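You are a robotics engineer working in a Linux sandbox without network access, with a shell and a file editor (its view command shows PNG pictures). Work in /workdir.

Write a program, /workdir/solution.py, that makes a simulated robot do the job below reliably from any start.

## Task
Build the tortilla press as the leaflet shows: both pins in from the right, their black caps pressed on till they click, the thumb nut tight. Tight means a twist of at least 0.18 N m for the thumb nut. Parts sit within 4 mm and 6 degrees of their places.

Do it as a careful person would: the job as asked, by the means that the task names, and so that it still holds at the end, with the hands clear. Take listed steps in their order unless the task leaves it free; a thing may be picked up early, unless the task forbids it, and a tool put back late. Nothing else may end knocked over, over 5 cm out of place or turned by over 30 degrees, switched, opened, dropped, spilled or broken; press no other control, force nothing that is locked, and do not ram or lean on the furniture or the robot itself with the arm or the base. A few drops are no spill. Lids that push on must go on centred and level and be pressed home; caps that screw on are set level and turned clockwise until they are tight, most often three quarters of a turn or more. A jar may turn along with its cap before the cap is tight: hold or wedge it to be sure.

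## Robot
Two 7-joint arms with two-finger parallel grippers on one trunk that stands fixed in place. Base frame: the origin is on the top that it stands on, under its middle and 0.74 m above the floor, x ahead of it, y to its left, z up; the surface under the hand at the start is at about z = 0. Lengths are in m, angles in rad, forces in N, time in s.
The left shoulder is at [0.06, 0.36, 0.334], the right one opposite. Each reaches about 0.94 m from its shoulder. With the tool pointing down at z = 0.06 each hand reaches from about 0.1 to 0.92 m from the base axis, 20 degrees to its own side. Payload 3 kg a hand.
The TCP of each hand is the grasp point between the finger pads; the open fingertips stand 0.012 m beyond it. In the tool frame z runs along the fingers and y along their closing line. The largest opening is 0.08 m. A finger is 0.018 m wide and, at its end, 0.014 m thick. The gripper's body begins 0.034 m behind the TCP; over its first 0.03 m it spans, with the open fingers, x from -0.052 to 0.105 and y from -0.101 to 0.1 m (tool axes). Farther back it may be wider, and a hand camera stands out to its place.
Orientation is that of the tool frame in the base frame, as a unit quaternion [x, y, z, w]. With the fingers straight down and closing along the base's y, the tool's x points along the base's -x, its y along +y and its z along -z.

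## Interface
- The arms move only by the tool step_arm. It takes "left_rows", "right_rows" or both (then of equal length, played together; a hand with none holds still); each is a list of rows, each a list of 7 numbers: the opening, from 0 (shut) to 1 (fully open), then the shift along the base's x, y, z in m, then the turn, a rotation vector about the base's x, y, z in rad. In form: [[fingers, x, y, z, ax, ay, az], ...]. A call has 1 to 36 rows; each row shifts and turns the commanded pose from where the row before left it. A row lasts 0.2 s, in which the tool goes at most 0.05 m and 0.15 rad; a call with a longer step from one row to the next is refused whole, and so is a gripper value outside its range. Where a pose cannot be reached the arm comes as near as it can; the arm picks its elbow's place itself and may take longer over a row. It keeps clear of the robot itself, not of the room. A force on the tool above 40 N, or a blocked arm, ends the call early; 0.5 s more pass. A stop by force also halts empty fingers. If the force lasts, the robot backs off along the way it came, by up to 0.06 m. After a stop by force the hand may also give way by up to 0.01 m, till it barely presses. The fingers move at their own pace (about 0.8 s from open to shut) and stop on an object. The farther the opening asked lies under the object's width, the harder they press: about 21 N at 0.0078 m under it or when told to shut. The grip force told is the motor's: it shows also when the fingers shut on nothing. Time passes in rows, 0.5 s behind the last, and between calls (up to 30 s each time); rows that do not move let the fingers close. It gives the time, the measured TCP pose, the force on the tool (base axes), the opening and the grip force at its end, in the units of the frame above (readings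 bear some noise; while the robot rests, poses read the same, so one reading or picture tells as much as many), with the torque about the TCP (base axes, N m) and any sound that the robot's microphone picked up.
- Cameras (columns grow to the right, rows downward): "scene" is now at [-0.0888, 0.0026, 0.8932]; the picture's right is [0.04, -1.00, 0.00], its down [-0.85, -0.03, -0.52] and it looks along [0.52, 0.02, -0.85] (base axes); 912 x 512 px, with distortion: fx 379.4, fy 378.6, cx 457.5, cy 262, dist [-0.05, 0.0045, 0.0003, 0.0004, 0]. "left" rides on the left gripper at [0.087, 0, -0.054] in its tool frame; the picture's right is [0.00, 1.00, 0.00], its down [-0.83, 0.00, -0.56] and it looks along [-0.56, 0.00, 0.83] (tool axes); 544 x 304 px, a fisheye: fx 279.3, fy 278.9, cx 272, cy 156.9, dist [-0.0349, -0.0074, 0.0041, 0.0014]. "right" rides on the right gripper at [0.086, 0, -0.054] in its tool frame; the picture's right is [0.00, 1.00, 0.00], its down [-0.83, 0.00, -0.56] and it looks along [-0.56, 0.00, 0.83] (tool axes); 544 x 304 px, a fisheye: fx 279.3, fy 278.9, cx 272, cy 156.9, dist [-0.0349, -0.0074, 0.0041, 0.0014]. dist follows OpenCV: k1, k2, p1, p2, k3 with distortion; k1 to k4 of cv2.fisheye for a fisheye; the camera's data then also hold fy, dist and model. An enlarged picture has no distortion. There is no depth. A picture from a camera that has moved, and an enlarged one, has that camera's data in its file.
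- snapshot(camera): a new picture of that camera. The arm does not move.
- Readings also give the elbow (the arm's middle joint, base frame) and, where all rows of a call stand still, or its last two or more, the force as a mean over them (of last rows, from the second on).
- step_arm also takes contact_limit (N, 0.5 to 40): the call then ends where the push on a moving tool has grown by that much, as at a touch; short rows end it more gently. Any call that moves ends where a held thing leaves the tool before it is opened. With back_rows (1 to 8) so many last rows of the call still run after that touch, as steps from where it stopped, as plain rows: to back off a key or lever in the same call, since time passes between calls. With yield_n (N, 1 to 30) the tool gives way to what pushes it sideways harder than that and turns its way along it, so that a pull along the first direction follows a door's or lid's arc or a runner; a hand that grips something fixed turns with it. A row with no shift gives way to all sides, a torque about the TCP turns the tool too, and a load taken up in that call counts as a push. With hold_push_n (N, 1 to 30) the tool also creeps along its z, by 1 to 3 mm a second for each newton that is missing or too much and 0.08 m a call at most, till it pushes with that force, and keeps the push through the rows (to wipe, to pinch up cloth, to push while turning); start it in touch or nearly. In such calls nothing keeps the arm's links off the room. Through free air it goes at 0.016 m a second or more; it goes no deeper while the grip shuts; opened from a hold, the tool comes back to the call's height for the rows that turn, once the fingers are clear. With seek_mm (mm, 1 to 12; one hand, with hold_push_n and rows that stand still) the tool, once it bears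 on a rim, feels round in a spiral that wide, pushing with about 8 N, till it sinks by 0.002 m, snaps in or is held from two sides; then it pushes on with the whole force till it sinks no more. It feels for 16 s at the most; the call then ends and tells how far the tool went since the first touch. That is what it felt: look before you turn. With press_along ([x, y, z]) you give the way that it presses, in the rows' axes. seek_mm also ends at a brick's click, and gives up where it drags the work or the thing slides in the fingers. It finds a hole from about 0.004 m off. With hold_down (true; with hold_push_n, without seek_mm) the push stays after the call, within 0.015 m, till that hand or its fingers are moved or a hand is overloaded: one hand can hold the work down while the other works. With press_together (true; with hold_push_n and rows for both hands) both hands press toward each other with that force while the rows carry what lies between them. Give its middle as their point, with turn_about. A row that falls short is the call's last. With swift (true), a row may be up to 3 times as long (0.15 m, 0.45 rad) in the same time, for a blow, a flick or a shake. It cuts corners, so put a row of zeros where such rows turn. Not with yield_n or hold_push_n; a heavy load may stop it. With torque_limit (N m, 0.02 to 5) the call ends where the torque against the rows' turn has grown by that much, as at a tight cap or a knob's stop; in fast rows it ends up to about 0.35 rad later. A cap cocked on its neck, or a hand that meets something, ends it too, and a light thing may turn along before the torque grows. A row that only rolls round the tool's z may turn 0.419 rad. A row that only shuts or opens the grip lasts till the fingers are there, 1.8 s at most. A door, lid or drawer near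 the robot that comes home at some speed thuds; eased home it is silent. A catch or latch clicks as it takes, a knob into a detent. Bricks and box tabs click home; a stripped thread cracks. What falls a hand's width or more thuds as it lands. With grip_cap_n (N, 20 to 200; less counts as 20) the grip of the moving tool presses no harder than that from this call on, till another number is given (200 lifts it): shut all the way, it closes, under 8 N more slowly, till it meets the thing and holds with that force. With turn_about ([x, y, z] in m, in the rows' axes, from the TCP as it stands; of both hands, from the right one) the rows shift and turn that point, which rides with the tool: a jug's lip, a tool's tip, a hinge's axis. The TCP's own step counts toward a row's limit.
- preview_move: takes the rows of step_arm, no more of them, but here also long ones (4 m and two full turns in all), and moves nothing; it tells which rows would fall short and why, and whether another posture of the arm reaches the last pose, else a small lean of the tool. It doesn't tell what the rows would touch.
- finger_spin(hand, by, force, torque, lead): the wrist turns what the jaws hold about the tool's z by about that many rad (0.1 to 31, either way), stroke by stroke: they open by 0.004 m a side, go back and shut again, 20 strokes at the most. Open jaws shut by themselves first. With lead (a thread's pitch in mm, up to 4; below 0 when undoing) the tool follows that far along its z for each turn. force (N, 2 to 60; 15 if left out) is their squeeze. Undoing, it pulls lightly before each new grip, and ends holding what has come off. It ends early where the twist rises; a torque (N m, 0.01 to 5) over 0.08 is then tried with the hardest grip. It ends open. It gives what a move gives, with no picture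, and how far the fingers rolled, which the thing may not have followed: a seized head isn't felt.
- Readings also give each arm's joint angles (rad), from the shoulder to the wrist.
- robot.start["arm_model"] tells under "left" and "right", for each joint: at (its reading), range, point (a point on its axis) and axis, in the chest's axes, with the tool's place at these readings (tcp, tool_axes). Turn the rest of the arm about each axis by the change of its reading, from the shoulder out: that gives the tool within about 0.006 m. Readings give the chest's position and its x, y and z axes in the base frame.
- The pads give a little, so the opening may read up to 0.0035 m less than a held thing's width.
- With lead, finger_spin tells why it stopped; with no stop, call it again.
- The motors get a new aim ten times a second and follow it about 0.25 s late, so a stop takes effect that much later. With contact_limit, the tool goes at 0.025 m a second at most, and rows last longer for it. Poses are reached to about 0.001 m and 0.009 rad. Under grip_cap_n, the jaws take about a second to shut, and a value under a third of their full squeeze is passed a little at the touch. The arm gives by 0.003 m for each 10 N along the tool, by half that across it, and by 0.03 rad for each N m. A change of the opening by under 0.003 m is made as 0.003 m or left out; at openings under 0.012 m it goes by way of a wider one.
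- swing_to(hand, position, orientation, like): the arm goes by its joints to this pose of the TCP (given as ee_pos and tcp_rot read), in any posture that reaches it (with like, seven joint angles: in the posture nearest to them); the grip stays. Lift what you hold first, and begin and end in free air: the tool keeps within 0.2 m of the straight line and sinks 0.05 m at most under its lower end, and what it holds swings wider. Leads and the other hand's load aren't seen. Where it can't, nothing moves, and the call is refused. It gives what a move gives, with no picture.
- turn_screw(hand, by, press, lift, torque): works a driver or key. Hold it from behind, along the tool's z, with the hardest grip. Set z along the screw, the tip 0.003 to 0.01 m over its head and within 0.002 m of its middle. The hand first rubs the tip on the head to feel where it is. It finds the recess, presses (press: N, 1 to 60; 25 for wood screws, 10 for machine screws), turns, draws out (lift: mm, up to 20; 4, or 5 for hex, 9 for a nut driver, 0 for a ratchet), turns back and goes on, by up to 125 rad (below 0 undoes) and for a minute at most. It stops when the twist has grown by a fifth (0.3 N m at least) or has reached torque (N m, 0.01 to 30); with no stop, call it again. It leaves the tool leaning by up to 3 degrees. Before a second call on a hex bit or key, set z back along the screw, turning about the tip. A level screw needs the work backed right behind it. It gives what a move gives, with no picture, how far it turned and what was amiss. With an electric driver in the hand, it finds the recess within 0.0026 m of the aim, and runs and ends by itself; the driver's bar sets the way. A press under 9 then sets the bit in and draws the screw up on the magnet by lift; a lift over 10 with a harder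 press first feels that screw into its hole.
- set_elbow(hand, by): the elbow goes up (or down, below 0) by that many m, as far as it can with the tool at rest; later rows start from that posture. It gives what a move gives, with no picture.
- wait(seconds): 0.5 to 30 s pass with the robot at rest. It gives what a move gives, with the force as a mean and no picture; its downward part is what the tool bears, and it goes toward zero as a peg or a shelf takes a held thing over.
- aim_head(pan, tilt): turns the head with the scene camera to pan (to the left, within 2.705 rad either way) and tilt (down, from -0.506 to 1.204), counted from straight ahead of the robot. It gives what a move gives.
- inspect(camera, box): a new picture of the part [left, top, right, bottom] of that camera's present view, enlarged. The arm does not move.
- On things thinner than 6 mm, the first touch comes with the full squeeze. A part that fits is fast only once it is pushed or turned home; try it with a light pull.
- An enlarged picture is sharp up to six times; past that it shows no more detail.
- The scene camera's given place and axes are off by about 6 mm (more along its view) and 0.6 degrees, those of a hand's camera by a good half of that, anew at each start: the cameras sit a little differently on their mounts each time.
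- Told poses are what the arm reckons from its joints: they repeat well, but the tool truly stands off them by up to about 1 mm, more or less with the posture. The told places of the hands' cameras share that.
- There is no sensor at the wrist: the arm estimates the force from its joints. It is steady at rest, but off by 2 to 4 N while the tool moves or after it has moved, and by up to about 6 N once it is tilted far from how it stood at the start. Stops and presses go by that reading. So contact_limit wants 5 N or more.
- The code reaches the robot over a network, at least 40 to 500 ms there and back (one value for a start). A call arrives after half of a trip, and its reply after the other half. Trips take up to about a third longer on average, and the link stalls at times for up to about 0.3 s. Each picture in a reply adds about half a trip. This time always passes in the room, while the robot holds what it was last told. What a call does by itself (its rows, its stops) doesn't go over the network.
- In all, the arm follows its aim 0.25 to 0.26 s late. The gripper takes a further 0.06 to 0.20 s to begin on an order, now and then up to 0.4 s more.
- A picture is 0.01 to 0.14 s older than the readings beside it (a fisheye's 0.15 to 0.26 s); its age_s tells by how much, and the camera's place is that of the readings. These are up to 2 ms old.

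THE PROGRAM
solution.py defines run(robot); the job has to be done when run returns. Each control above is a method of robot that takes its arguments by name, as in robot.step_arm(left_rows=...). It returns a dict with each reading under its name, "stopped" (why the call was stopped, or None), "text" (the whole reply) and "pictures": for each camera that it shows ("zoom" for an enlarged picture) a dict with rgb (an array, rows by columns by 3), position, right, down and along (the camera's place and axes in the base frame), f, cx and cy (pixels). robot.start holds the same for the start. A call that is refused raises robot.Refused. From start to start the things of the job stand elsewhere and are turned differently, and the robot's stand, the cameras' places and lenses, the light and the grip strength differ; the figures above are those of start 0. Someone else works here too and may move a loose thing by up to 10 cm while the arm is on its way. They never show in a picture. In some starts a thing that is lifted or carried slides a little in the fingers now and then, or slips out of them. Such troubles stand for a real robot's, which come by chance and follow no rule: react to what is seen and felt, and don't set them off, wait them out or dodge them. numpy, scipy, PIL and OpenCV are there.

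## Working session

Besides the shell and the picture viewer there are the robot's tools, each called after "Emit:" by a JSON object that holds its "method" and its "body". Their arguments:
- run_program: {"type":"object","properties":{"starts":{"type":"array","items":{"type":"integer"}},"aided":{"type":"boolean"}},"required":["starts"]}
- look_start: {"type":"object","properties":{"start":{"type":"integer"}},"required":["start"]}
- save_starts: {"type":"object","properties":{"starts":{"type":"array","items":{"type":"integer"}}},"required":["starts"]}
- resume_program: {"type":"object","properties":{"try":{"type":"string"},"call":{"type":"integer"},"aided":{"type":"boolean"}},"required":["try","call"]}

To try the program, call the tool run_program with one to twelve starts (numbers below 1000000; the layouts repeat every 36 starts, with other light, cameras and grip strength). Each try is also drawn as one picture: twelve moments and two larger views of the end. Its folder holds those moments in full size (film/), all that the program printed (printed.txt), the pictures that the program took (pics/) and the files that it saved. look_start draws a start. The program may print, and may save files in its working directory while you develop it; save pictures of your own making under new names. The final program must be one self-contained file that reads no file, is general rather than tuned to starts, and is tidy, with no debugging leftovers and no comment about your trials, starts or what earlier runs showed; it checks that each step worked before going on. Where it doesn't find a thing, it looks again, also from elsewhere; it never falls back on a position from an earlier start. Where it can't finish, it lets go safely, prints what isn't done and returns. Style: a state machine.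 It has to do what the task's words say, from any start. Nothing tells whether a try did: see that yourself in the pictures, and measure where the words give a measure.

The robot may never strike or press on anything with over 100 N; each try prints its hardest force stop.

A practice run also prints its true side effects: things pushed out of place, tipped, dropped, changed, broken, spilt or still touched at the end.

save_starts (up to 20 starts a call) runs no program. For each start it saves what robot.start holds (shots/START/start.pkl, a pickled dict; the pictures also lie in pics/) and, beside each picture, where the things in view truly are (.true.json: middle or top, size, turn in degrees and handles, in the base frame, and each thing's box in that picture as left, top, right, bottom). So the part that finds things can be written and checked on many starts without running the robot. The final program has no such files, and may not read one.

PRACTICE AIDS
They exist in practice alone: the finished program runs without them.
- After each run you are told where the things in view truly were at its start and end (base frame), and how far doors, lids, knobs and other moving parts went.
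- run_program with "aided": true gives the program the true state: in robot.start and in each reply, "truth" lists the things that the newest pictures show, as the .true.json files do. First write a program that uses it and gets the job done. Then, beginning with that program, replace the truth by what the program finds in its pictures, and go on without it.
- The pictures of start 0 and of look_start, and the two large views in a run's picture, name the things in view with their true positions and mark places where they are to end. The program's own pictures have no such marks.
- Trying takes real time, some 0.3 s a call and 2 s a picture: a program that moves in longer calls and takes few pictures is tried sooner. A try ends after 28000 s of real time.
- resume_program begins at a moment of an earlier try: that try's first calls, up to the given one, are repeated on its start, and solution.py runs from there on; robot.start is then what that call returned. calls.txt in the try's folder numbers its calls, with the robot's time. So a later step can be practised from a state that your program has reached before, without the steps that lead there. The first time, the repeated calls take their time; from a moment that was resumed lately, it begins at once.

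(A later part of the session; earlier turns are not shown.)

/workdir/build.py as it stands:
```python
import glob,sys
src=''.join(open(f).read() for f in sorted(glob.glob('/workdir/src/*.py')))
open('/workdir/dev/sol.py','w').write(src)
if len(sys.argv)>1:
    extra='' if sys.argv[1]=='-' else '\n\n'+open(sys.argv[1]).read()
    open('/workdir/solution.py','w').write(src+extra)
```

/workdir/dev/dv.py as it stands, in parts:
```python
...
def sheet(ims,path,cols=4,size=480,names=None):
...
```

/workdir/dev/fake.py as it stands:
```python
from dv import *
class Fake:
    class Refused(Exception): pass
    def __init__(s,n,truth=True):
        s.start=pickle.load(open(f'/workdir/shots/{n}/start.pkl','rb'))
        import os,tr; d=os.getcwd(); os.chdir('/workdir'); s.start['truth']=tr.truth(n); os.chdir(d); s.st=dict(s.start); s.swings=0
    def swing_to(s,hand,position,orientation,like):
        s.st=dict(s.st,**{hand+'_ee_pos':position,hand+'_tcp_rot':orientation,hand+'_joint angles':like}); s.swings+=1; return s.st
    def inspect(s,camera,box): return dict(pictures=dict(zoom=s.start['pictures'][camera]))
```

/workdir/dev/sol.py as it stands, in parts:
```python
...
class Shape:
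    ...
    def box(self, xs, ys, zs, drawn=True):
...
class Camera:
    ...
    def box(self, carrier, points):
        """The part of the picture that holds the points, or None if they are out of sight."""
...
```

Emit:
{"method": "run_program", "body": {"starts": [0,12,3], "aided": true}}

```text
start 0: the program ran to its end; ended at 53 s after 79 calls; force stops 0; side effects: none; picture: runs/009_start0/film.png
truly, at the start (base frame, m): short post middle [0.763, -0.335, 0.013], turned -110.0 degrees; tall post middle [0.62, -0.196, 0.058], turned 90.0 degrees; short post middle [0.671, -0.046, 0.013], turned -9.0 degrees; tall post middle [0.62, -0.136, 0.058], turned 90.0 degrees; press plate middle [0.498, -0.276, 0.027], turned 176.0 degrees; dowel middle [0.356, 0.252, 0.005], turned 95.0 degrees; dowel middle [0.356, 0.36, 0.005], turned 85.0 degrees; pressure block middle [0.474, 0.205, 0.013], turned 73.0 degrees; press lever middle [0.55, 0.29, 0.038], turned -180.0 degrees; red grip middle [0.246, 0.263, 0.015], turned 10.0 degrees; long pin middle [0.67, 0.288, 0.022], turned 83.0 degrees; short pin middle [0.615, 0.256, 0.022], turned 88.0 degrees; thumb nut middle [0.38, 0.41, 0.012], turned 167.0 degrees; pin cap middle [0.684, -0.251, 0.015], turned -175.0 degrees; pin cap middle [0.715, -0.197, 0.012], turned -3.0 degrees; press base middle [0.53, 0.024, 0.016], turned 90.0 degrees
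truly, at the end (base frame, m): short post middle [0.763, -0.335, 0.013], turned -110.0 degrees; tall post middle [0.62, -0.196, 0.058], turned 90.0 degrees; short post middle [0.671, -0.046, 0.013], turned -9.0 degrees; tall post middle [0.62, -0.136, 0.058], turned 90.0 degrees; press plate middle [0.498, -0.276, 0.027], turned 176.0 degrees; dowel middle [0.356, 0.252, 0.005], turned 95.0 degrees; dowel middle [0.356, 0.36, 0.005], turned 85.0 degrees; pressure block middle [0.474, 0.205, 0.013], turned 73.0 degrees; press lever middle [0.55, 0.29, 0.038], turned -180.0 degrees; red grip middle [0.246, 0.263, 0.015], turned 10.0 degrees; long pin middle [0.67, 0.288, 0.022], turned 83.0 degrees; short pin middle [0.615, 0.256, 0.022], turned 88.0 degrees; thumb nut middle [0.38, 0.41, 0.012], turned 167.0 degrees; pin cap middle [0.684, -0.251, 0.015], turned -175.0 degrees; pin cap middle [0.715, -0.197, 0.012], turned -3.0 degrees; pin board middle [0.54, 0.284, 0.012], turned 90.0 degrees
left 0 [0.48  0.186 0.338] [ 0.36  -0.209  0.012  2.264  0.059  1.215  0.347]
left 1 [0.499 0.194 0.366] [ 0.236 -0.284  0.075  2.302  0.173  1.089  1.801]
left 2 [0.462 0.164 0.338] [ 0.527 -0.269 -0.026  2.339 -0.143  1.143 -1.005]
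left 3 [0.448 0.211 0.366] [ 0.391 -0.511 -0.023  2.529 -0.012  0.983 -3.157]
right 0 [ 0.479 -0.137  0.339] [ 0.436 -0.152  0.028  2.201  0.072  1.216  0.436]
right 1 [ 0.499 -0.145  0.366] [-0.415 -0.325  0.761  2.241  0.4    1.127  1.723]
right 2 [ 0.461 -0.117  0.339] [ 0.49  -0.197  0.091  2.262 -0.108  1.155 -0.944]
right 3 [ 0.448 -0.163  0.366] [ 0.513 -0.445 -0.037  2.473 -0.035  0.977 -3.039]
real 76.79453778266907 cpu 3.063968847 67

start 12: the program ran to its end; ended at 83 s after 79 calls; force stops 0; side effects: none; picture: runs/009_start12/film.png
truly, at the start (base frame, m): short post middle [0.619, -0.089, 0.013], turned -154.0 degrees; tall post middle [0.56, -0.246, 0.058], turned 91.0 degrees; short post middle [0.561, -0.306, 0.031], turned 91.0 degrees; tall post middle [0.559, -0.186, 0.058], turned 91.0 degrees; press plate middle [0.406, -0.239, 0.027], turned 5.0 degrees; dowel middle [0.318, 0.213, 0.018], turned 36.0 degrees; dowel middle [0.22, 0.262, 0.018], turned 141.0 degrees; pressure block middle [0.434, 0.282, 0.013], turned 113.0 degrees; press lever middle [0.515, 0.153, 0.038], turned -98.0 degrees; red grip middle [0.327, 0.357, 0.021], turned 66.0 degrees; long pin middle [0.62, 0.288, 0.022], turned 78.0 degrees; short pin middle [0.565, 0.256, 0.022], turned 88.0 degrees; thumb nut middle [0.347, 0.41, 0.012], turned 122.0 degrees; pin cap middle [0.625, -0.273, 0.015], turned 6.0 degrees; pin cap middle [0.643, -0.181, 0.015], turned 148.0 degrees; pin board middle [0.49, 0.284, 0.012], turned 90.0 degrees
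truly, at the end (base frame, m): short post middle [0.619, -0.089, 0.013], turned -154.0 degrees; tall post middle [0.56, -0.246, 0.058], turned 91.0 degrees; short post middle [0.561, -0.306, 0.031], turned 91.0 degrees; tall post middle [0.559, -0.186, 0.058], turned 91.0 degrees; press plate middle [0.406, -0.239, 0.027], turned 5.0 degrees; dowel middle [0.318, 0.213, 0.018], turned 36.0 degrees; dowel middle [0.22, 0.262, 0.018], turned 141.0 degrees; pressure block middle [0.434, 0.282, 0.013], turned 113.0 degrees; press lever middle [0.515, 0.153, 0.038], turned -98.0 degrees; red grip middle [0.327, 0.357, 0.021], turned 66.0 degrees; long pin middle [0.62, 0.288, 0.022], turned 78.0 degrees; short pin middle [0.565, 0.256, 0.022], turned 88.0 degrees; thumb nut middle [0.347, 0.41, 0.012], turned 122.0 degrees; pin cap middle [0.625, -0.273, 0.015], turned 6.0 degrees; pin cap middle [0.643, -0.181, 0.015], turned 148.0 degrees; pin board middle [0.49, 0.284, 0.012], turned 90.0 degrees
left 0 [0.48  0.183 0.337] [ 0.367 -0.202  0.01   2.26   0.056  1.215  0.353]
left 1 [0.5   0.194 0.365] [ 0.243 -0.281  0.068  2.302  0.173  1.086  1.799]
left 2 [0.46  0.164 0.337] [ 0.485 -0.271  0.016  2.342 -0.129  1.141 -1.014]
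left 3 [0.448 0.212 0.366] [ 0.382 -0.515 -0.019  2.531 -0.005  0.983 -3.163]
right 0 [ 0.479 -0.136  0.338] [ 0.447 -0.15   0.019  2.203  0.07   1.215  0.436]
right 1 [ 0.499 -0.145  0.367] [-0.419 -0.325  0.766  2.238  0.394  1.129  1.728]
right 2 [ 0.46  -0.117  0.338] [ 0.494 -0.197  0.089  2.264 -0.108  1.152 -0.942]
right 3 [ 0.449 -0.164  0.366] [ 0.496 -0.445 -0.023  2.475 -0.026  0.969 -3.051]
real 94.22978234291077 cpu 3.031818375 67

start 3: the program ran to its end; ended at 57 s after 79 calls; force stops 0; side effects: none; picture: runs/009_start3/film.png
truly, at the start (base frame, m): short post middle [0.636, -0.338, 0.019], turned 108.0 degrees; tall post middle [0.569, -0.2, 0.058], turned 89.0 degrees; short post middle [0.568, -0.26, 0.031], turned 89.0 degrees; tall post middle [0.571, -0.14, 0.058], turned 89.0 degrees; press plate middle [0.427, -0.26, 0.027], turned -37.0 degrees; dowel middle [0.428, 0.156, 0.024], turned 33.0 degrees; dowel middle [0.335, 0.241, 0.024], turned -144.0 degrees; pressure block middle [0.435, 0.254, 0.013], turned 90.0 degrees; press lever middle [0.5, 0.29, 0.038], turned 180.0 degrees; red grip middle [0.306, 0.333, 0.013], turned -93.0 degrees; long pin middle [0.62, 0.288, 0.022], turned 79.0 degrees; short pin middle [0.565, 0.256, 0.022], turned 87.0 degrees; thumb nut middle [0.321, 0.378, 0.011], turned -179.0 degrees; pin cap middle [0.639, -0.234, 0.015], turned 94.0 degrees; pin cap middle [0.63, -0.082, 0.009], turned -175.0 degrees; pin board middle [0.49, 0.284, 0.012], turned 90.0 degrees
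truly, at the end (base frame, m): short post middle [0.636, -0.338, 0.019], turned 108.0 degrees; tall post middle [0.569, -0.2, 0.058], turned 89.0 degrees; short post middle [0.568, -0.26, 0.031], turned 89.0 degrees; tall post middle [0.571, -0.14, 0.058], turned 89.0 degrees; press plate middle [0.427, -0.26, 0.027], turned -37.0 degrees; dowel middle [0.428, 0.156, 0.024], turned 33.0 degrees; dowel middle [0.335, 0.241, 0.024], turned -144.0 degrees; pressure block middle [0.435, 0.254, 0.013], turned 90.0 degrees; press lever middle [0.5, 0.29, 0.038], turned 180.0 degrees; red grip middle [0.306, 0.333, 0.013], turned -93.0 degrees; long pin middle [0.62, 0.288, 0.022], turned 79.0 degrees; short pin middle [0.565, 0.256, 0.022], turned 87.0 degrees; thumb nut middle [0.321, 0.378, 0.011], turned -179.0 degrees; pin cap middle [0.639, -0.234, 0.015], turned 94.0 degrees; pin cap middle [0.63, -0.082, 0.009], turned -175.0 degrees; pin board middle [0.49, 0.284, 0.012], turned 90.0 degrees
left 0 [0.48  0.186 0.339] [ 0.375 -0.208 -0.002  2.262  0.056  1.218  0.353]
left 1 [0.499 0.193 0.366] [ 0.255 -0.284  0.058  2.304  0.168  1.086  1.806]
left 2 [0.461 0.164 0.338] [ 0.49  -0.271  0.009  2.34  -0.133  1.141 -1.012]
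left 3 [0.448 0.211 0.366] [ 0.384 -0.513 -0.017  2.531 -0.007  0.983 -3.161]
right 0 [ 0.48  -0.137  0.338] [ 0.447 -0.15   0.019  2.203  0.068  1.213  0.44 ]
right 1 [ 0.5   -0.146  0.367] [-0.421 -0.325  0.764  2.238  0.394  1.129  1.726]
right 2 [ 0.461 -0.116  0.338] [ 0.487 -0.197  0.096  2.262 -0.106  1.154 -0.946]
right 3 [ 0.448 -0.164  0.367] [ 0.494 -0.449 -0.021  2.477 -0.026  0.97  -3.049]
real 78.75485420227051 cpu 3.082276962 67
```

```bash
cd /workdir; cat > dev/data.py <<'EOF'
from dv import *
import os
def load(run):
    D=pickle.load(open(f'/workdir/runs/{run}/log.pkl','rb'))
    for l in D['log']: l['pic']['rgb']=cv2.imdecode(l['pic']['rgb'],1)
    return D
def bright(im,g=0.7): return (255*(im/255.)**g).astype(np.uint8)
EOF
cat > dev/t7.py <<'EOF'
from data import *
D=load('009_start0')
for l in D['log'][::5]:
    c=D['start']['pictures'][l['cam']]; box=l['box']; z=l['pic']
    K=np.array([[c['f'],0,c['cx']],[0,c['fy'],c['cy']],[0,0,1]]); P=np.array([[[box[0],box[1]],[box[2],box[1]],[box[2],box[3]],[box[0],box[3]],[(box[0]+box[2])/2,(box[1]+box[3])/2]]])
    U=(cv2.fisheye.undistortPoints(P,K,np.array(c['dist'])) if l['cam']!='scene' else cv2.undistortPoints(P,K,np.array(c['dist']))).reshape(-1,2)
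    print(l['cam'],np.round(box),z['rgb'].shape,round(z['f']),(U*z['f']+[z['cx'],z['cy']]).round().ravel())
L=[l for l in D['log'] if l['cam']=='left']
sheet([bright(l['pic']['rgb']) for l in L],'/workdir/v/a.png',cols=7,size=270,names=[l['name'] for l in L])
L=[l for l in D['log'] if l['cam']=='scene']+[l for l in D['log'] if 'leaflet' in l['name'] and l['cam']!='scene']
sheet([bright(l['pic']['rgb']) for l in L[:10]],'/workdir/v/b.png',cols=3,size=600)
EOF
cd dev; python3 t7.py
```

```text
scene [233. 276. 420. 388.] (514, 912, 3) 1685 [ 35.   1. 883.   0. 882. 504.  30. 514. 464. 253.]
scene [494. 213. 655. 306.] (514, 912, 3) 2066 [  9.   4. 903.  -0. 902. 514.   9. 511. 451. 257.]
left [100.  24. 235. 204.] (544, 544, 3) 656 [ 48.  -0. 487.  67. 495. 525. 101. 544. 321. 304.]
left [212. 126. 371. 251.] (544, 544, 3) 881 [  8.  59. 530.  56. 544. 488.  -0. 477. 263. 260.]
left [217.  21. 380. 169.] (544, 544, 3) 808 [ -0.  45. 544.  22. 508. 522.  16. 520. 255. 301.]
left [ 73.   0. 223. 139.] (544, 544, 3) 610 [ -0.  34. 529. 154. 544. 509. 109. 500. 347. 334.]
left [  0.  37. 215. 304.] (544, 544, 3) 183 [ 52.  -0. 352.  64. 351. 261.  22. 351. 268. 161.]
left [ 77.  32. 248. 206.] (544, 544, 3) 621 [ -0.  12. 540.  93. 544. 506.  53. 532. 337. 305.]
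right [163.   0. 338.  27.] (544, 544, 3) 723 [ -0. 208. 544. 230. 535. 328.  16. 311. 282. 290.]
right [ 74. 127. 214. 251.] (544, 544, 3) 747 [ 38.  54. 544.  73. 537. 424.  -0. 490. 328. 249.]
right [176. 144. 320. 257.] (544, 544, 3) 971 [ 18.  56. 535.  57. 544. 474.  -0. 488. 282. 257.]
right [321.   0. 470.  21.] (544, 544, 3) 628 [  4. 299. 544. 177. 511. 272.  -0. 367. 217. 303.]
right [156.  92. 325. 250.] (544, 544, 3) 819 [  9.  14. 540.  26. 544. 512.  -0. 529. 287. 265.]
right [347.   0. 503. 116.] (544, 544, 3) 481 [ 18. 221. 544.  77. 420. 441.  -0. 466. 181. 335.]
```

View /workdir/v/a.png

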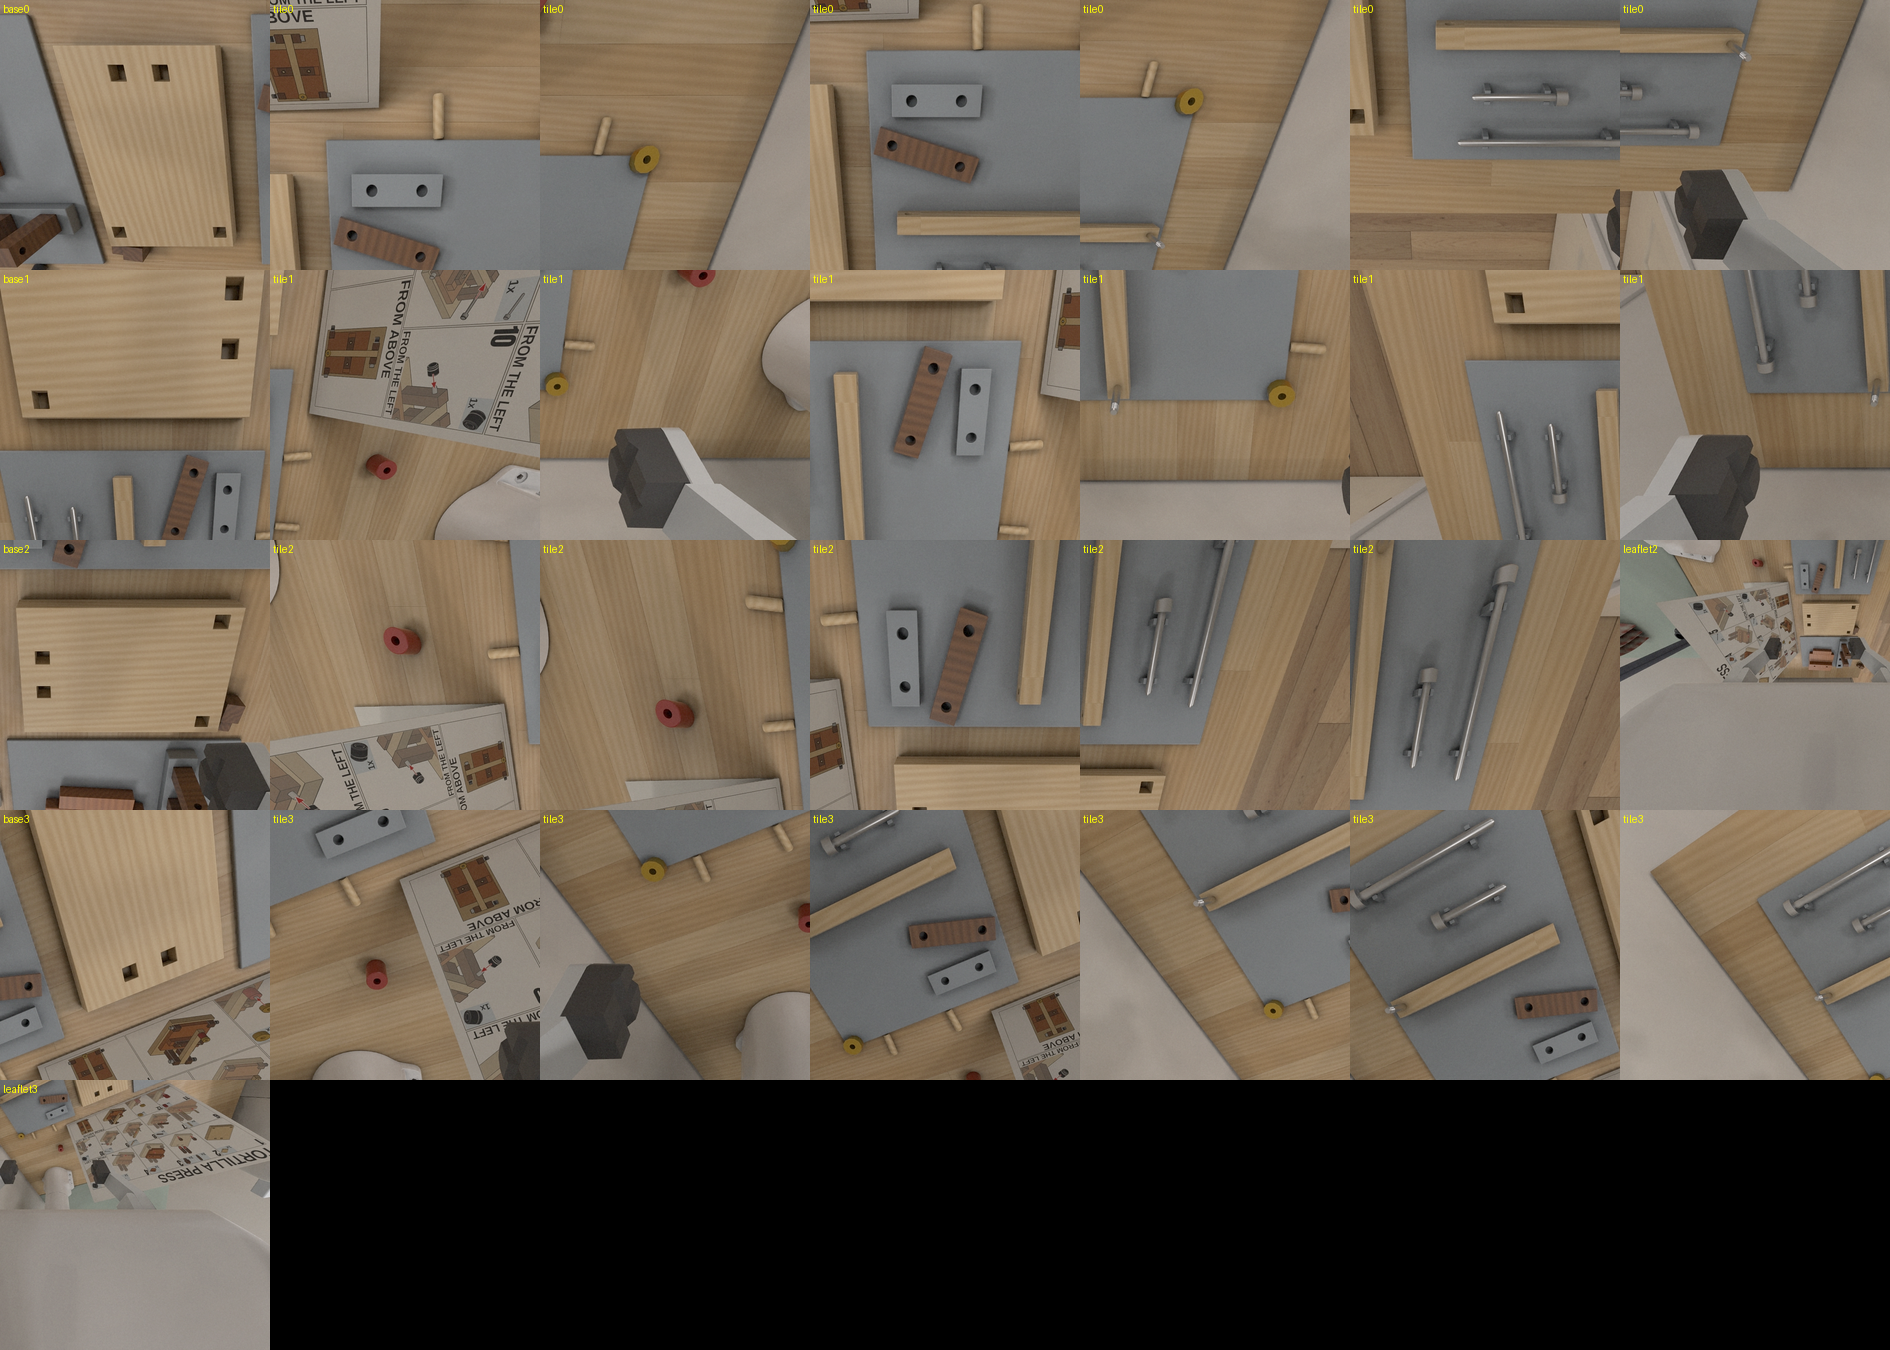

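View /workdir/v/b.png

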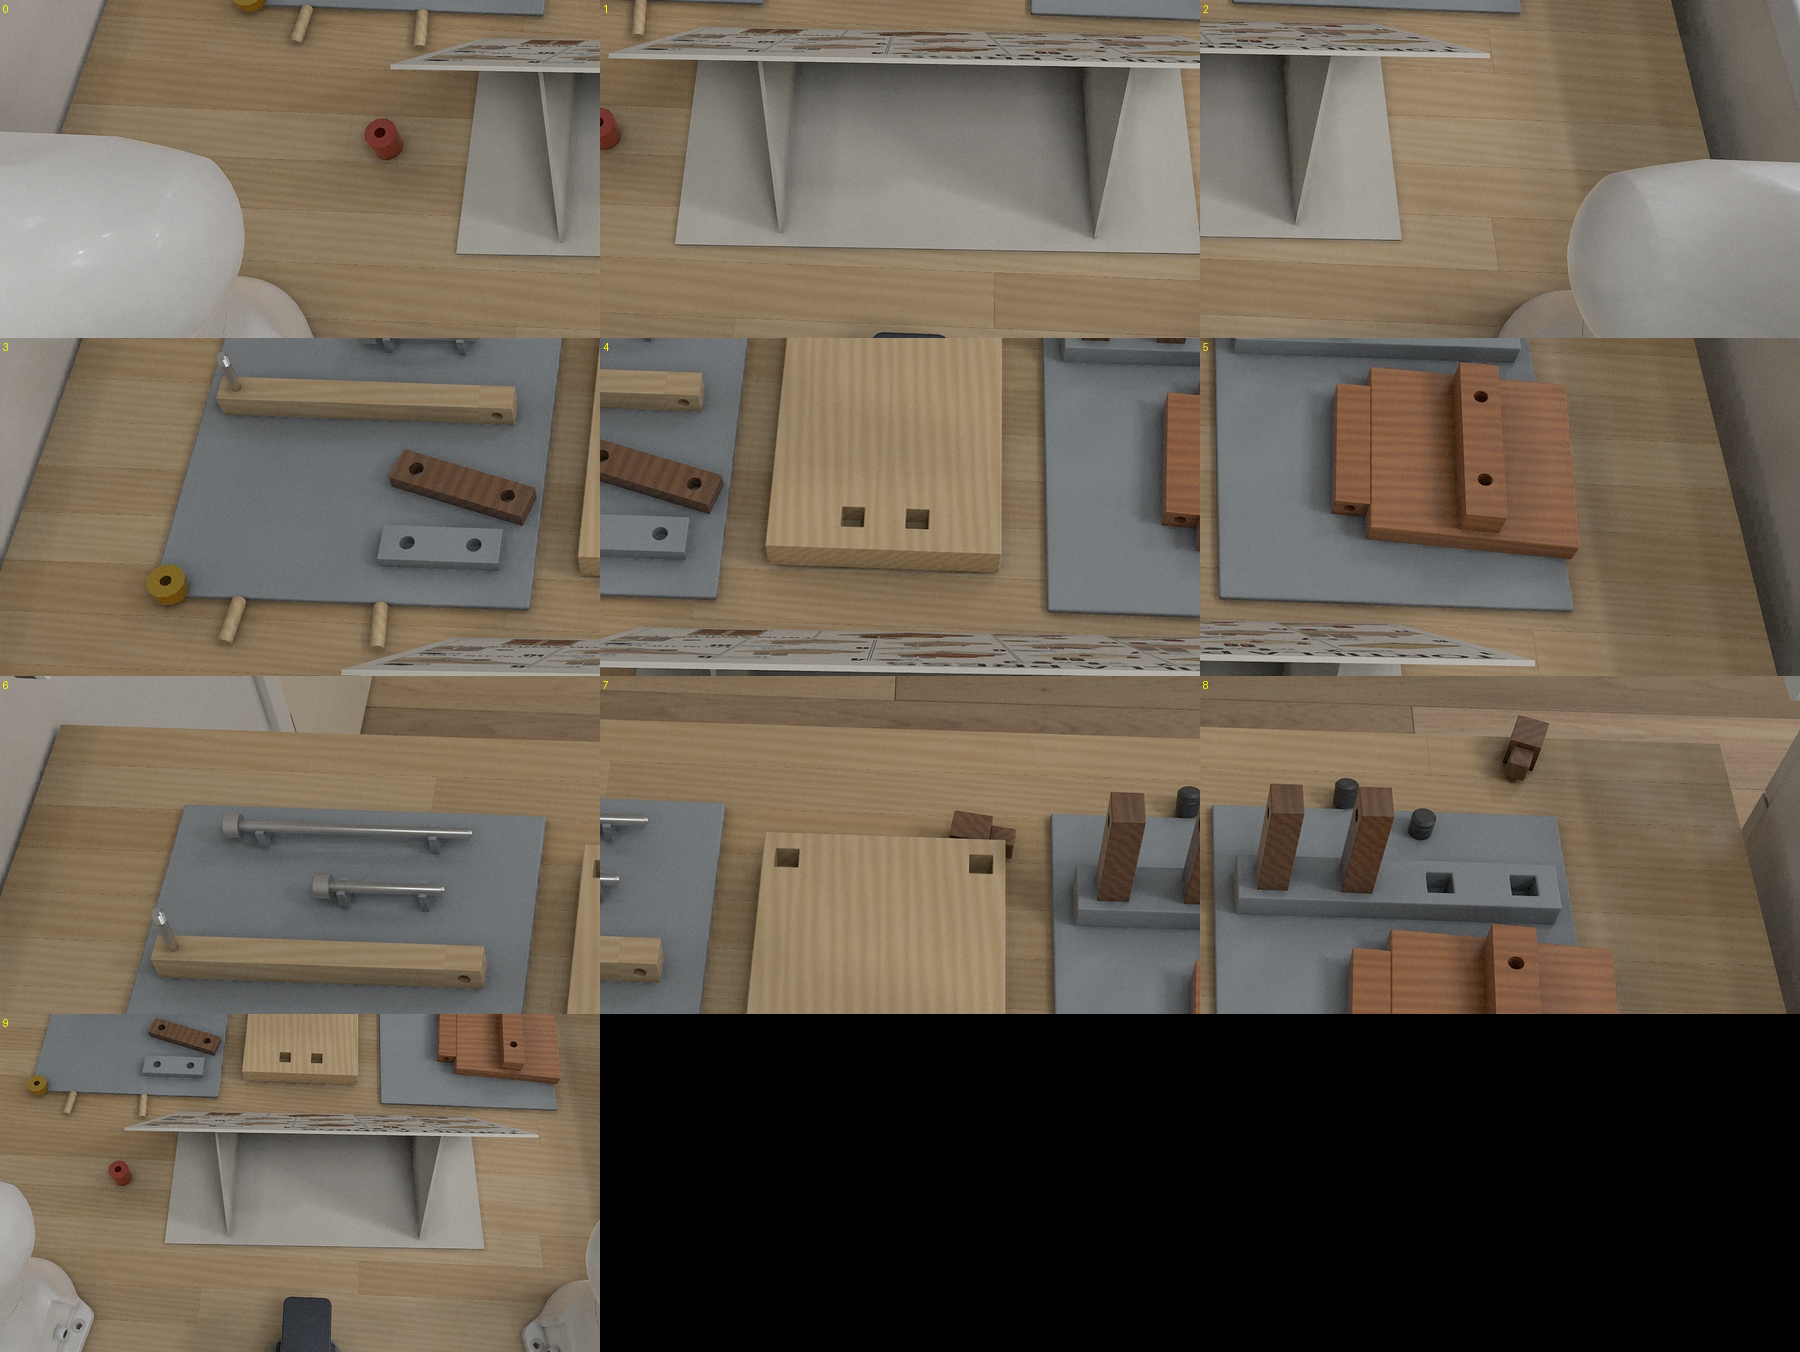

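```bash
cd /workdir; sed -i '/print(a.name,k,a.pose/d' exp/e2.py; python3 build.py exp/e2.py
```

```text
(no output)
```

Emit:
{"method": "run_program", "body": {"starts": [1,6,9,18,21,24,26,27,30], "aided": true}}

```text
start 1: the program ran to its end; ended at 58 s after 79 calls; force stops 0; side effects: none; picture: runs/010_start1/film.png
truly, at the start (base frame, m): short post middle [0.65, -0.35, 0.029], turned 29.0 degrees; tall post middle [0.569, -0.213, 0.058], turned 92.0 degrees; short post middle [0.496, -0.138, 0.029], turned -46.0 degrees; tall post middle [0.566, -0.153, 0.058], turned 92.0 degrees; press plate middle [0.425, -0.311, 0.027], turned 174.0 degrees; dowel middle [0.372, 0.334, 0.024], turned -10.0 degrees; dowel middle [0.329, 0.187, 0.024], turned -31.0 degrees; pressure block middle [0.397, 0.14, 0.012], turned -179.0 degrees; press lever middle [0.5, 0.29, 0.038], turned 180.0 degrees; red grip middle [0.204, 0.272, 0.015], turned -132.0 degrees; long pin middle [0.62, 0.288, 0.022], turned 82.0 degrees; short pin middle [0.565, 0.256, 0.022], turned 88.0 degrees; thumb nut middle [0.34, 0.398, 0.012], turned 23.0 degrees; pin cap middle [0.632, -0.304, 0.015], turned -42.0 degrees; pin cap middle [0.677, -0.235, 0.009], turned -93.0 degrees; post board middle [0.49, -0.247, 0.013], turned 92.0 degrees
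truly, at the end (base frame, m): short post middle [0.65, -0.35, 0.029], turned 29.0 degrees; tall post middle [0.569, -0.213, 0.058], turned 92.0 degrees; short post middle [0.496, -0.138, 0.029], turned -46.0 degrees; tall post middle [0.566, -0.153, 0.058], turned 92.0 degrees; press plate middle [0.425, -0.311, 0.027], turned 174.0 degrees; dowel middle [0.372, 0.334, 0.024], turned -10.0 degrees; dowel middle [0.329, 0.187, 0.024], turned -31.0 degrees; pressure block middle [0.397, 0.14, 0.012], turned -179.0 degrees; press lever middle [0.5, 0.29, 0.038], turned 180.0 degrees; red grip middle [0.204, 0.272, 0.015], turned -132.0 degrees; long pin middle [0.62, 0.288, 0.022], turned 82.0 degrees; short pin middle [0.565, 0.256, 0.022], turned 88.0 degrees; thumb nut middle [0.34, 0.398, 0.012], turned 23.0 degrees; pin cap middle [0.632, -0.304, 0.015], turned -42.0 degrees; pin cap middle [0.677, -0.235, 0.009], turned -93.0 degrees; pin board middle [0.49, 0.284, 0.012], turned 90.0 degrees
real 102.87180423736572 cpu 3.255063767 67

start 6: the program ran to its end; ended at 55 s after 77 calls; force stops 0; side effects: none; picture: runs/010_start6/film.png
truly, at the start (base frame, m): short post middle [0.729, -0.196, 0.012], turned -155.0 degrees; tall post middle [0.569, -0.206, 0.058], turned 93.0 degrees; short post middle [0.656, -0.038, 0.012], turned 77.0 degrees; tall post middle [0.566, -0.146, 0.058], turned 93.0 degrees; press plate middle [0.379, -0.307, 0.027], turned -79.0 degrees; dowel middle [0.21, 0.264, 0.018], turned 42.0 degrees; dowel middle [0.367, 0.285, 0.024], turned 14.0 degrees; pressure block middle [0.366, 0.147, 0.013], turned -179.0 degrees; press lever middle [0.5, 0.29, 0.038], turned -180.0 degrees; red grip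 middle [0.26, 0.283, 0.015], turned -82.0 degrees; long pin middle [0.62, 0.288, 0.022], turned 85.0 degrees; short pin middle [0.565, 0.256, 0.022], turned 89.0 degrees; thumb nut middle [0.33, 0.391, 0.012], turned 143.0 degrees; pin cap middle [0.618, -0.206, 0.015], turned 52.0 degrees; pin cap middle [0.635, -0.155, 0.015], turned 66.0 degrees; press base middle [0.48, 0.024, 0.016], turned 90.0 degrees
truly, at the end (base frame, m): short post middle [0.729, -0.196, 0.012], turned -155.0 degrees; tall post middle [0.569, -0.206, 0.058], turned 93.0 degrees; short post middle [0.656, -0.038, 0.012], turned 77.0 degrees; tall post middle [0.566, -0.146, 0.058], turned 93.0 degrees; press plate middle [0.379, -0.307, 0.027], turned -79.0 degrees; dowel middle [0.21, 0.264, 0.018], turned 42.0 degrees; dowel middle [0.367, 0.285, 0.024], turned 14.0 degrees; pressure block middle [0.366, 0.147, 0.013], turned -179.0 degrees; press lever middle [0.5, 0.29, 0.038], turned -180.0 degrees; red grip middle [0.26, 0.283, 0.015], turned -82.0 degrees; long pin middle [0.62, 0.288, 0.022], turned 85.0 degrees; short pin middle [0.565, 0.256, 0.022], turned 89.0 degrees; thumb nut middle [0.33, 0.391, 0.012], turned 143.0 degrees; pin cap middle [0.618, -0.206, 0.015], turned 52.0 degrees; pin cap middle [0.635, -0.155, 0.015], turned 66.0 degrees; pin board middle [0.49, 0.284, 0.012], turned 90.0 degrees
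real 97.42903232574463 cpu 3.2128543240000003 65

start 9: the program ran to its end; ended at 57 s after 79 calls; force stops 0; side effects: none; picture: runs/010_start9/film.png
truly, at the start (base frame, m): short post middle [0.631, -0.126, 0.029], turned -88.0 degrees; tall post middle [0.562, -0.206, 0.058], turned 92.0 degrees; short post middle [0.497, -0.115, 0.029], turned 50.0 degrees; tall post middle [0.559, -0.146, 0.058], turned 92.0 degrees; press plate middle [0.412, -0.278, 0.027], turned -89.0 degrees; dowel middle [0.425, 0.138, 0.018], turned 170.0 degrees; dowel middle [0.399, 0.131, 0.018], turned 103.0 degrees; pressure block middle [0.223, 0.326, 0.007], turned 27.0 degrees; press lever middle [0.5, 0.29, 0.038], turned -180.0 degrees; red grip middle [0.375, 0.276, 0.021], turned -133.0 degrees; long pin middle [0.62, 0.288, 0.022], turned 81.0 degrees; short pin middle [0.565, 0.256, 0.022], turned 87.0 degrees; thumb nut middle [0.354, 0.383, 0.012], turned 169.0 degrees; pin cap middle [0.619, -0.361, 0.015], turned 144.0 degrees; pin cap middle [0.611, -0.293, 0.015], turned 92.0 degrees; pin board middle [0.49, 0.284, 0.012], turned 90.0 degrees
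truly, at the end (base frame, m): short post middle [0.631, -0.126, 0.029], turned -88.0 degrees; tall post middle [0.562, -0.206, 0.058], turned 92.0 degrees; short post middle [0.497, -0.115, 0.029], turned 50.0 degrees; tall post middle [0.559, -0.146, 0.058], turned 92.0 degrees; press plate middle [0.412, -0.278, 0.027], turned -89.0 degrees; dowel middle [0.425, 0.138, 0.018], turned 170.0 degrees; dowel middle [0.399, 0.131, 0.018], turned 103.0 degrees; pressure block middle [0.223, 0.326, 0.007], turned 27.0 degrees; press lever middle [0.5, 0.29, 0.038], turned -180.0 degrees; red grip middle [0.375, 0.276, 0.021], turned -133.0 degrees; long pin middle [0.62, 0.288, 0.022], turned 81.0 degrees; short pin middle [0.565, 0.256, 0.022], turned 87.0 degrees; thumb nut middle [0.354, 0.383, 0.012], turned 169.0 degrees; pin cap middle [0.619, -0.361, 0.015], turned 144.0 degrees; pin cap middle [0.611, -0.293, 0.015], turned 92.0 degrees; pin board middle [0.49, 0.284, 0.012], turned 90.0 degrees
real 103.30339241027832 cpu 3.205854036 67

start 18: the program ran to its end; ended at 64 s after 78 calls; force stops 0; side effects: none; picture: runs/010_start18/film.png
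truly, at the start (base frame, m): short post middle [0.556, -0.151, 0.029], turned -57.0 degrees; tall post middle [0.612, -0.195, 0.058], turned 89.0 degrees; short post middle [0.663, -0.115, 0.029], turned -176.0 degrees; tall post middle [0.613, -0.135, 0.058], turned 89.0 degrees; press plate middle [0.428, -0.316, 0.027], turned -19.0 degrees; dowel middle [0.382, 0.167, 0.024], turned 18.0 degrees; dowel middle [0.379, 0.225, 0.024], turned 149.0 degrees; pressure block middle [0.337, 0.295, 0.011], turned -12.0 degrees; press lever middle [0.55, 0.29, 0.038], turned -180.0 degrees; red grip middle [0.437, 0.28, 0.021], turned 54.0 degrees; long pin middle [0.67, 0.288, 0.022], turned 72.0 degrees; short pin middle [0.615, 0.256, 0.022], turned 85.0 degrees; thumb nut middle [0.369, 0.451, 0.006], turned -6.0 degrees; pin cap middle [0.674, -0.321, 0.015], turned -114.0 degrees; pin cap middle [0.67, -0.264, 0.015], turned -115.0 degrees; press base middle [0.53, 0.024, 0.016], turned 90.0 degrees
truly, at the end (base frame, m): short post middle [0.556, -0.151, 0.029], turned -57.0 degrees; tall post middle [0.612, -0.195, 0.058], turned 89.0 degrees; short post middle [0.663, -0.115, 0.029], turned -176.0 degrees; tall post middle [0.613, -0.135, 0.058], turned 89.0 degrees; press plate middle [0.428, -0.316, 0.027], turned -19.0 degrees; dowel middle [0.382, 0.167, 0.024], turned 18.0 degrees; dowel middle [0.379, 0.225, 0.024], turned 149.0 degrees; pressure block middle [0.337, 0.295, 0.011], turned -12.0 degrees; press lever middle [0.55, 0.29, 0.038], turned -180.0 degrees; red grip middle [0.437, 0.28, 0.021], turned 54.0 degrees; long pin middle [0.67, 0.288, 0.022], turned 72.0 degrees; short pin middle [0.615, 0.256, 0.022], turned 85.0 degrees; thumb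 nut middle [0.369, 0.451, 0.006], turned -6.0 degrees; pin cap middle [0.674, -0.321, 0.015], turned -114.0 degrees; pin cap middle [0.67, -0.264, 0.015], turned -115.0 degrees; pin board middle [0.54, 0.284, 0.012], turned 90.0 degrees
real 104.56909394264221 cpu 3.192646377 66

start 21: the program ran to its end; ended at 94 s after 79 calls; force stops 0; side effects: none; picture: runs/010_start21/film.png
truly, at the start (base frame, m): short post middle [0.631, -0.127, 0.029], turned -9.0 degrees; tall post middle [0.569, -0.183, 0.058], turned 91.0 degrees; short post middle [0.577, -0.365, 0.023], turned -4.0 degrees; tall post middle [0.568, -0.123, 0.058], turned 91.0 degrees; press plate middle [0.393, -0.359, 0.026], turned 100.0 degrees; dowel middle [0.37, 0.189, 0.025], turned 90.0 degrees; dowel middle [0.442, 0.169, 0.024], turned -155.0 degrees; pressure block middle [0.331, 0.27, 0.013], turned -93.0 degrees; press lever middle [0.5, 0.29, 0.038], turned 180.0 degrees; red grip middle [0.394, 0.146, 0.021], turned 143.0 degrees; long pin middle [0.62, 0.288, 0.022], turned 85.0 degrees; short pin middle [0.565, 0.256, 0.022], turned 89.0 degrees; thumb nut middle [0.322, 0.388, 0.011], turned 0.0 degrees; pin cap middle [0.654, -0.292, 0.015], turned -135.0 degrees; pin cap middle [0.616, -0.178, 0.015], turned -21.0 degrees; pin board middle [0.49, 0.284, 0.012], turned 90.0 degrees
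truly, at the end (base frame, m): short post middle [0.631, -0.127, 0.029], turned -9.0 degrees; tall post middle [0.569, -0.183, 0.058], turned 91.0 degrees; short post middle [0.577, -0.365, 0.023], turned -4.0 degrees; tall post middle [0.568, -0.123, 0.058], turned 91.0 degrees; press plate middle [0.393, -0.359, 0.026], turned 100.0 degrees; dowel middle [0.37, 0.189, 0.025], turned 90.0 degrees; dowel middle [0.442, 0.169, 0.024], turned -155.0 degrees; pressure block middle [0.331, 0.27, 0.013], turned -93.0 degrees; press lever middle [0.5, 0.29, 0.038], turned 180.0 degrees; red grip middle [0.394, 0.146, 0.021], turned 143.0 degrees; long pin middle [0.62, 0.288, 0.022], turned 85.0 degrees; short pin middle [0.565, 0.256, 0.022], turned 89.0 degrees; thumb nut middle [0.322, 0.388, 0.011], turned 0.0 degrees; pin cap middle [0.654, -0.292, 0.015], turned -135.0 degrees; pin cap middle [0.616, -0.178, 0.015], turned -21.0 degrees; pin board middle [0.49, 0.284, 0.012], turned 90.0 degrees
real 106.8560938835144 cpu 3.1825068529999996 67

start 24: the program ran to its end; ended at 61 s after 79 calls; force stops 0; side effects: none; picture: runs/010_start24/film.png
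truly, at the start (base frame, m): short post middle [0.558, -0.417, 0.012], turned -106.0 degrees; tall post middle [0.57, -0.196, 0.058], turned 90.0 degrees; short post middle [0.664, -0.259, 0.023], turned -86.0 degrees; tall post middle [0.57, -0.136, 0.058], turned 90.0 degrees; press plate middle [0.429, -0.226, 0.027], turned 90.0 degrees; dowel middle [0.403, 0.214, 0.024], turned 114.0 degrees; dowel middle [0.252, 0.274, 0.018], turned 4.0 degrees; pressure block middle [0.445, 0.256, 0.013], turned 93.0 degrees; press lever middle [0.529, 0.285, 0.038], turned 7.0 degrees; red grip middle [0.376, 0.344, 0.021], turned 65.0 degrees; long pin middle [0.628, 0.3, 0.022], turned 82.0 degrees; short pin middle [0.575, 0.265, 0.022], turned 90.0 degrees; thumb nut middle [0.365, 0.42, 0.012], turned -125.0 degrees; pin cap middle [0.655, -0.366, 0.012], turned -171.0 degrees; pin cap middle [0.642, -0.164, 0.015], turned 59.0 degrees; pin board middle [0.499, 0.289, 0.012], turned 93.0 degrees
truly, at the end (base frame, m): short post middle [0.558, -0.417, 0.012], turned -106.0 degrees; tall post middle [0.57, -0.196, 0.058], turned 90.0 degrees; short post middle [0.664, -0.259, 0.023], turned -86.0 degrees; tall post middle [0.57, -0.136, 0.058], turned 90.0 degrees; press plate middle [0.429, -0.226, 0.027], turned 90.0 degrees; dowel middle [0.403, 0.214, 0.024], turned 114.0 degrees; dowel middle [0.252, 0.274, 0.018], turned 4.0 degrees; pressure block middle [0.445, 0.256, 0.013], turned 93.0 degrees; press lever middle [0.529, 0.285, 0.038], turned 7.0 degrees; red grip middle [0.376, 0.344, 0.021], turned 65.0 degrees; long pin middle [0.628, 0.3, 0.022], turned 82.0 degrees; short pin middle [0.575, 0.265, 0.022], turned 90.0 degrees; thumb nut middle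 [0.365, 0.42, 0.012], turned -125.0 degrees; pin cap middle [0.655, -0.366, 0.012], turned -171.0 degrees; pin cap middle [0.642, -0.164, 0.015], turned 59.0 degrees; pin board middle [0.499, 0.289, 0.012], turned 93.0 degrees
real 102.14811158180237 cpu 3.1759455269999997 67

start 26: the program ran to its end; ended at 67 s after 79 calls; force stops 0; side effects: none; picture: runs/010_start26/film.png
truly, at the start (base frame, m): short post middle [0.669, -0.237, 0.023], turned -70.0 degrees; tall post middle [0.57, -0.196, 0.058], turned 90.0 degrees; short post middle [0.528, -0.405, 0.012], turned -93.0 degrees; tall post middle [0.57, -0.136, 0.058], turned 90.0 degrees; press plate middle [0.444, -0.174, 0.027], turned 176.0 degrees; dowel middle [0.319, 0.329, 0.018], turned -95.0 degrees; dowel middle [0.338, 0.198, 0.024], turned -175.0 degrees; pressure block middle [0.435, 0.254, 0.013], turned 90.0 degrees; press lever middle [0.5, 0.29, 0.038], turned -180.0 degrees; red grip middle [0.382, 0.285, 0.021], turned -100.0 degrees; long pin middle [0.62, 0.288, 0.022], turned 69.0 degrees; short pin middle [0.565, 0.256, 0.022], turned 85.0 degrees; thumb nut middle [0.398, 0.454, 0.006], turned 107.0 degrees; pin cap middle [0.631, -0.335, 0.015], turned -51.0 degrees; pin cap middle [0.64, -0.284, 0.015], turned -44.0 degrees; pin board middle [0.49, 0.284, 0.012], turned 90.0 degrees
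truly, at the end (base frame, m): short post middle [0.669, -0.237, 0.023], turned -70.0 degrees; tall post middle [0.57, -0.196, 0.058], turned 90.0 degrees; short post middle [0.528, -0.405, 0.012], turned -93.0 degrees; tall post middle [0.57, -0.136, 0.058], turned 90.0 degrees; press plate middle [0.444, -0.174, 0.027], turned 176.0 degrees; dowel middle [0.319, 0.329, 0.018], turned -95.0 degrees; dowel middle [0.338, 0.198, 0.024], turned -175.0 degrees; pressure block middle [0.435, 0.254, 0.013], turned 90.0 degrees; press lever middle [0.5, 0.29, 0.038], turned -180.0 degrees; red grip middle [0.382, 0.285, 0.021], turned -100.0 degrees; long pin middle [0.62, 0.288, 0.022], turned 69.0 degrees; short pin middle [0.565, 0.256, 0.022], turned 85.0 degrees; thumb nut middle [0.398, 0.454, 0.006], turned 107.0 degrees; pin cap middle [0.631, -0.335, 0.015], turned -51.0 degrees; pin cap middle [0.64, -0.284, 0.015], turned -44.0 degrees; pin board middle [0.49, 0.284, 0.012], turned 90.0 degrees
real 108.25224661827087 cpu 3.2264883330000003 67

start 27: the program ran to its end; ended at 47 s after 79 calls; force stops 0; side effects: none; picture: runs/010_start27/film.png
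truly, at the start (base frame, m): short post middle [0.647, -0.347, 0.029], turned -87.0 degrees; tall post middle [0.582, -0.219, 0.058], turned 85.0 degrees; short post middle [0.649, -0.087, 0.023], turned -169.0 degrees; tall post middle [0.587, -0.159, 0.058], turned 85.0 degrees; press plate middle [0.407, -0.327, 0.027], turned -160.0 degrees; dowel middle [0.406, 0.163, 0.024], turned -136.0 degrees; dowel middle [0.3, 0.281, 0.018], turned 166.0 degrees; pressure block middle [0.234, 0.32, 0.007], turned 98.0 degrees; press lever middle [0.5, 0.29, 0.038], turned 180.0 degrees; red grip middle [0.436, 0.259, 0.021], turned 174.0 degrees; long pin middle [0.62, 0.288, 0.022], turned 66.0 degrees; short pin middle [0.565, 0.256, 0.022], turned 84.0 degrees; thumb nut middle [0.406, 0.445, 0.006], turned 117.0 degrees; pin cap middle [0.675, -0.311, 0.009], turned -96.0 degrees; pin cap middle [0.649, -0.228, 0.015], turned 144.0 degrees; pin board middle [0.49, 0.284, 0.012], turned 90.0 degrees
truly, at the end (base frame, m): short post middle [0.647, -0.347, 0.029], turned -87.0 degrees; tall post middle [0.582, -0.219, 0.058], turned 85.0 degrees; short post middle [0.649, -0.087, 0.023], turned -169.0 degrees; tall post middle [0.587, -0.159, 0.058], turned 85.0 degrees; press plate middle [0.407, -0.327, 0.027], turned -160.0 degrees; dowel middle [0.406, 0.163, 0.024], turned -136.0 degrees; dowel middle [0.3, 0.281, 0.018], turned 166.0 degrees; pressure block middle [0.234, 0.32, 0.007], turned 98.0 degrees; press lever middle [0.5, 0.29, 0.038], turned 180.0 degrees; red grip middle [0.436, 0.259, 0.021], turned 174.0 degrees; long pin middle [0.62, 0.288, 0.022], turned 66.0 degrees; short pin middle [0.565, 0.256, 0.022], turned 84.0 degrees; thumb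 nut middle [0.406, 0.445, 0.006], turned 117.0 degrees; pin cap middle [0.675, -0.311, 0.009], turned -96.0 degrees; pin cap middle [0.649, -0.228, 0.015], turned 144.0 degrees; pin board middle [0.49, 0.284, 0.012], turned 90.0 degrees
real 95.03011226654053 cpu 3.250168799 67

start 30: the program ran to its end; ended at 78 s after 79 calls; force stops 0; side effects: none; picture: runs/010_start30/film.png
truly, at the start (base frame, m): short post middle [0.631, -0.22, 0.029], turned 9.0 degrees; tall post middle [0.558, -0.191, 0.058], turned 90.0 degrees; short post middle [0.487, -0.365, 0.023], turned 34.0 degrees; tall post middle [0.558, -0.131, 0.058], turned 90.0 degrees; press plate middle [0.413, -0.168, 0.027], turned 81.0 degrees; dowel middle [0.317, 0.19, 0.018], turned -170.0 degrees; dowel middle [0.354, 0.163, 0.024], turned 119.0 degrees; pressure block middle [0.224, 0.349, 0.007], turned -109.0 degrees; press lever middle [0.479, 0.24, 0.038], turned 175.0 degrees; red grip middle [0.412, 0.146, 0.021], turned -151.0 degrees; long pin middle [0.62, 0.288, 0.022], turned 73.0 degrees; short pin middle [0.565, 0.256, 0.022], turned 86.0 degrees; thumb nut middle [0.371, 0.434, 0.009], turned -43.0 degrees; pin cap middle [0.597, -0.335, 0.015], turned 25.0 degrees; pin cap middle [0.603, -0.29, 0.015], turned -2.0 degrees; post board middle [0.478, -0.221, 0.013], turned 90.0 degrees
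truly, at the end (base frame, m): short post middle [0.631, -0.22, 0.029], turned 9.0 degrees; tall post middle [0.558, -0.191, 0.058], turned 90.0 degrees; short post middle [0.487, -0.365, 0.023], turned 34.0 degrees; tall post middle [0.558, -0.131, 0.058], turned 90.0 degrees; press plate middle [0.413, -0.168, 0.027], turned 81.0 degrees; dowel middle [0.317, 0.19, 0.018], turned -170.0 degrees; dowel middle [0.354, 0.163, 0.024], turned 119.0 degrees; pressure block middle [0.224, 0.349, 0.007], turned -109.0 degrees; press lever middle [0.479, 0.24, 0.038], turned 175.0 degrees; red grip middle [0.412, 0.146, 0.021], turned -151.0 degrees; long pin middle [0.62, 0.288, 0.022], turned 73.0 degrees; short pin middle [0.565, 0.256, 0.022], turned 86.0 degrees; thumb nut middle [0.371, 0.434, 0.009], turned -43.0 degrees; pin cap middle [0.597, -0.335, 0.015], turned 25.0 degrees; pin cap middle [0.603, -0.29, 0.015], turned -2.0 degrees; pin board middle [0.49, 0.284, 0.012], turned 90.0 degrees
real 113.69751977920532 cpu 3.258030303 67
```

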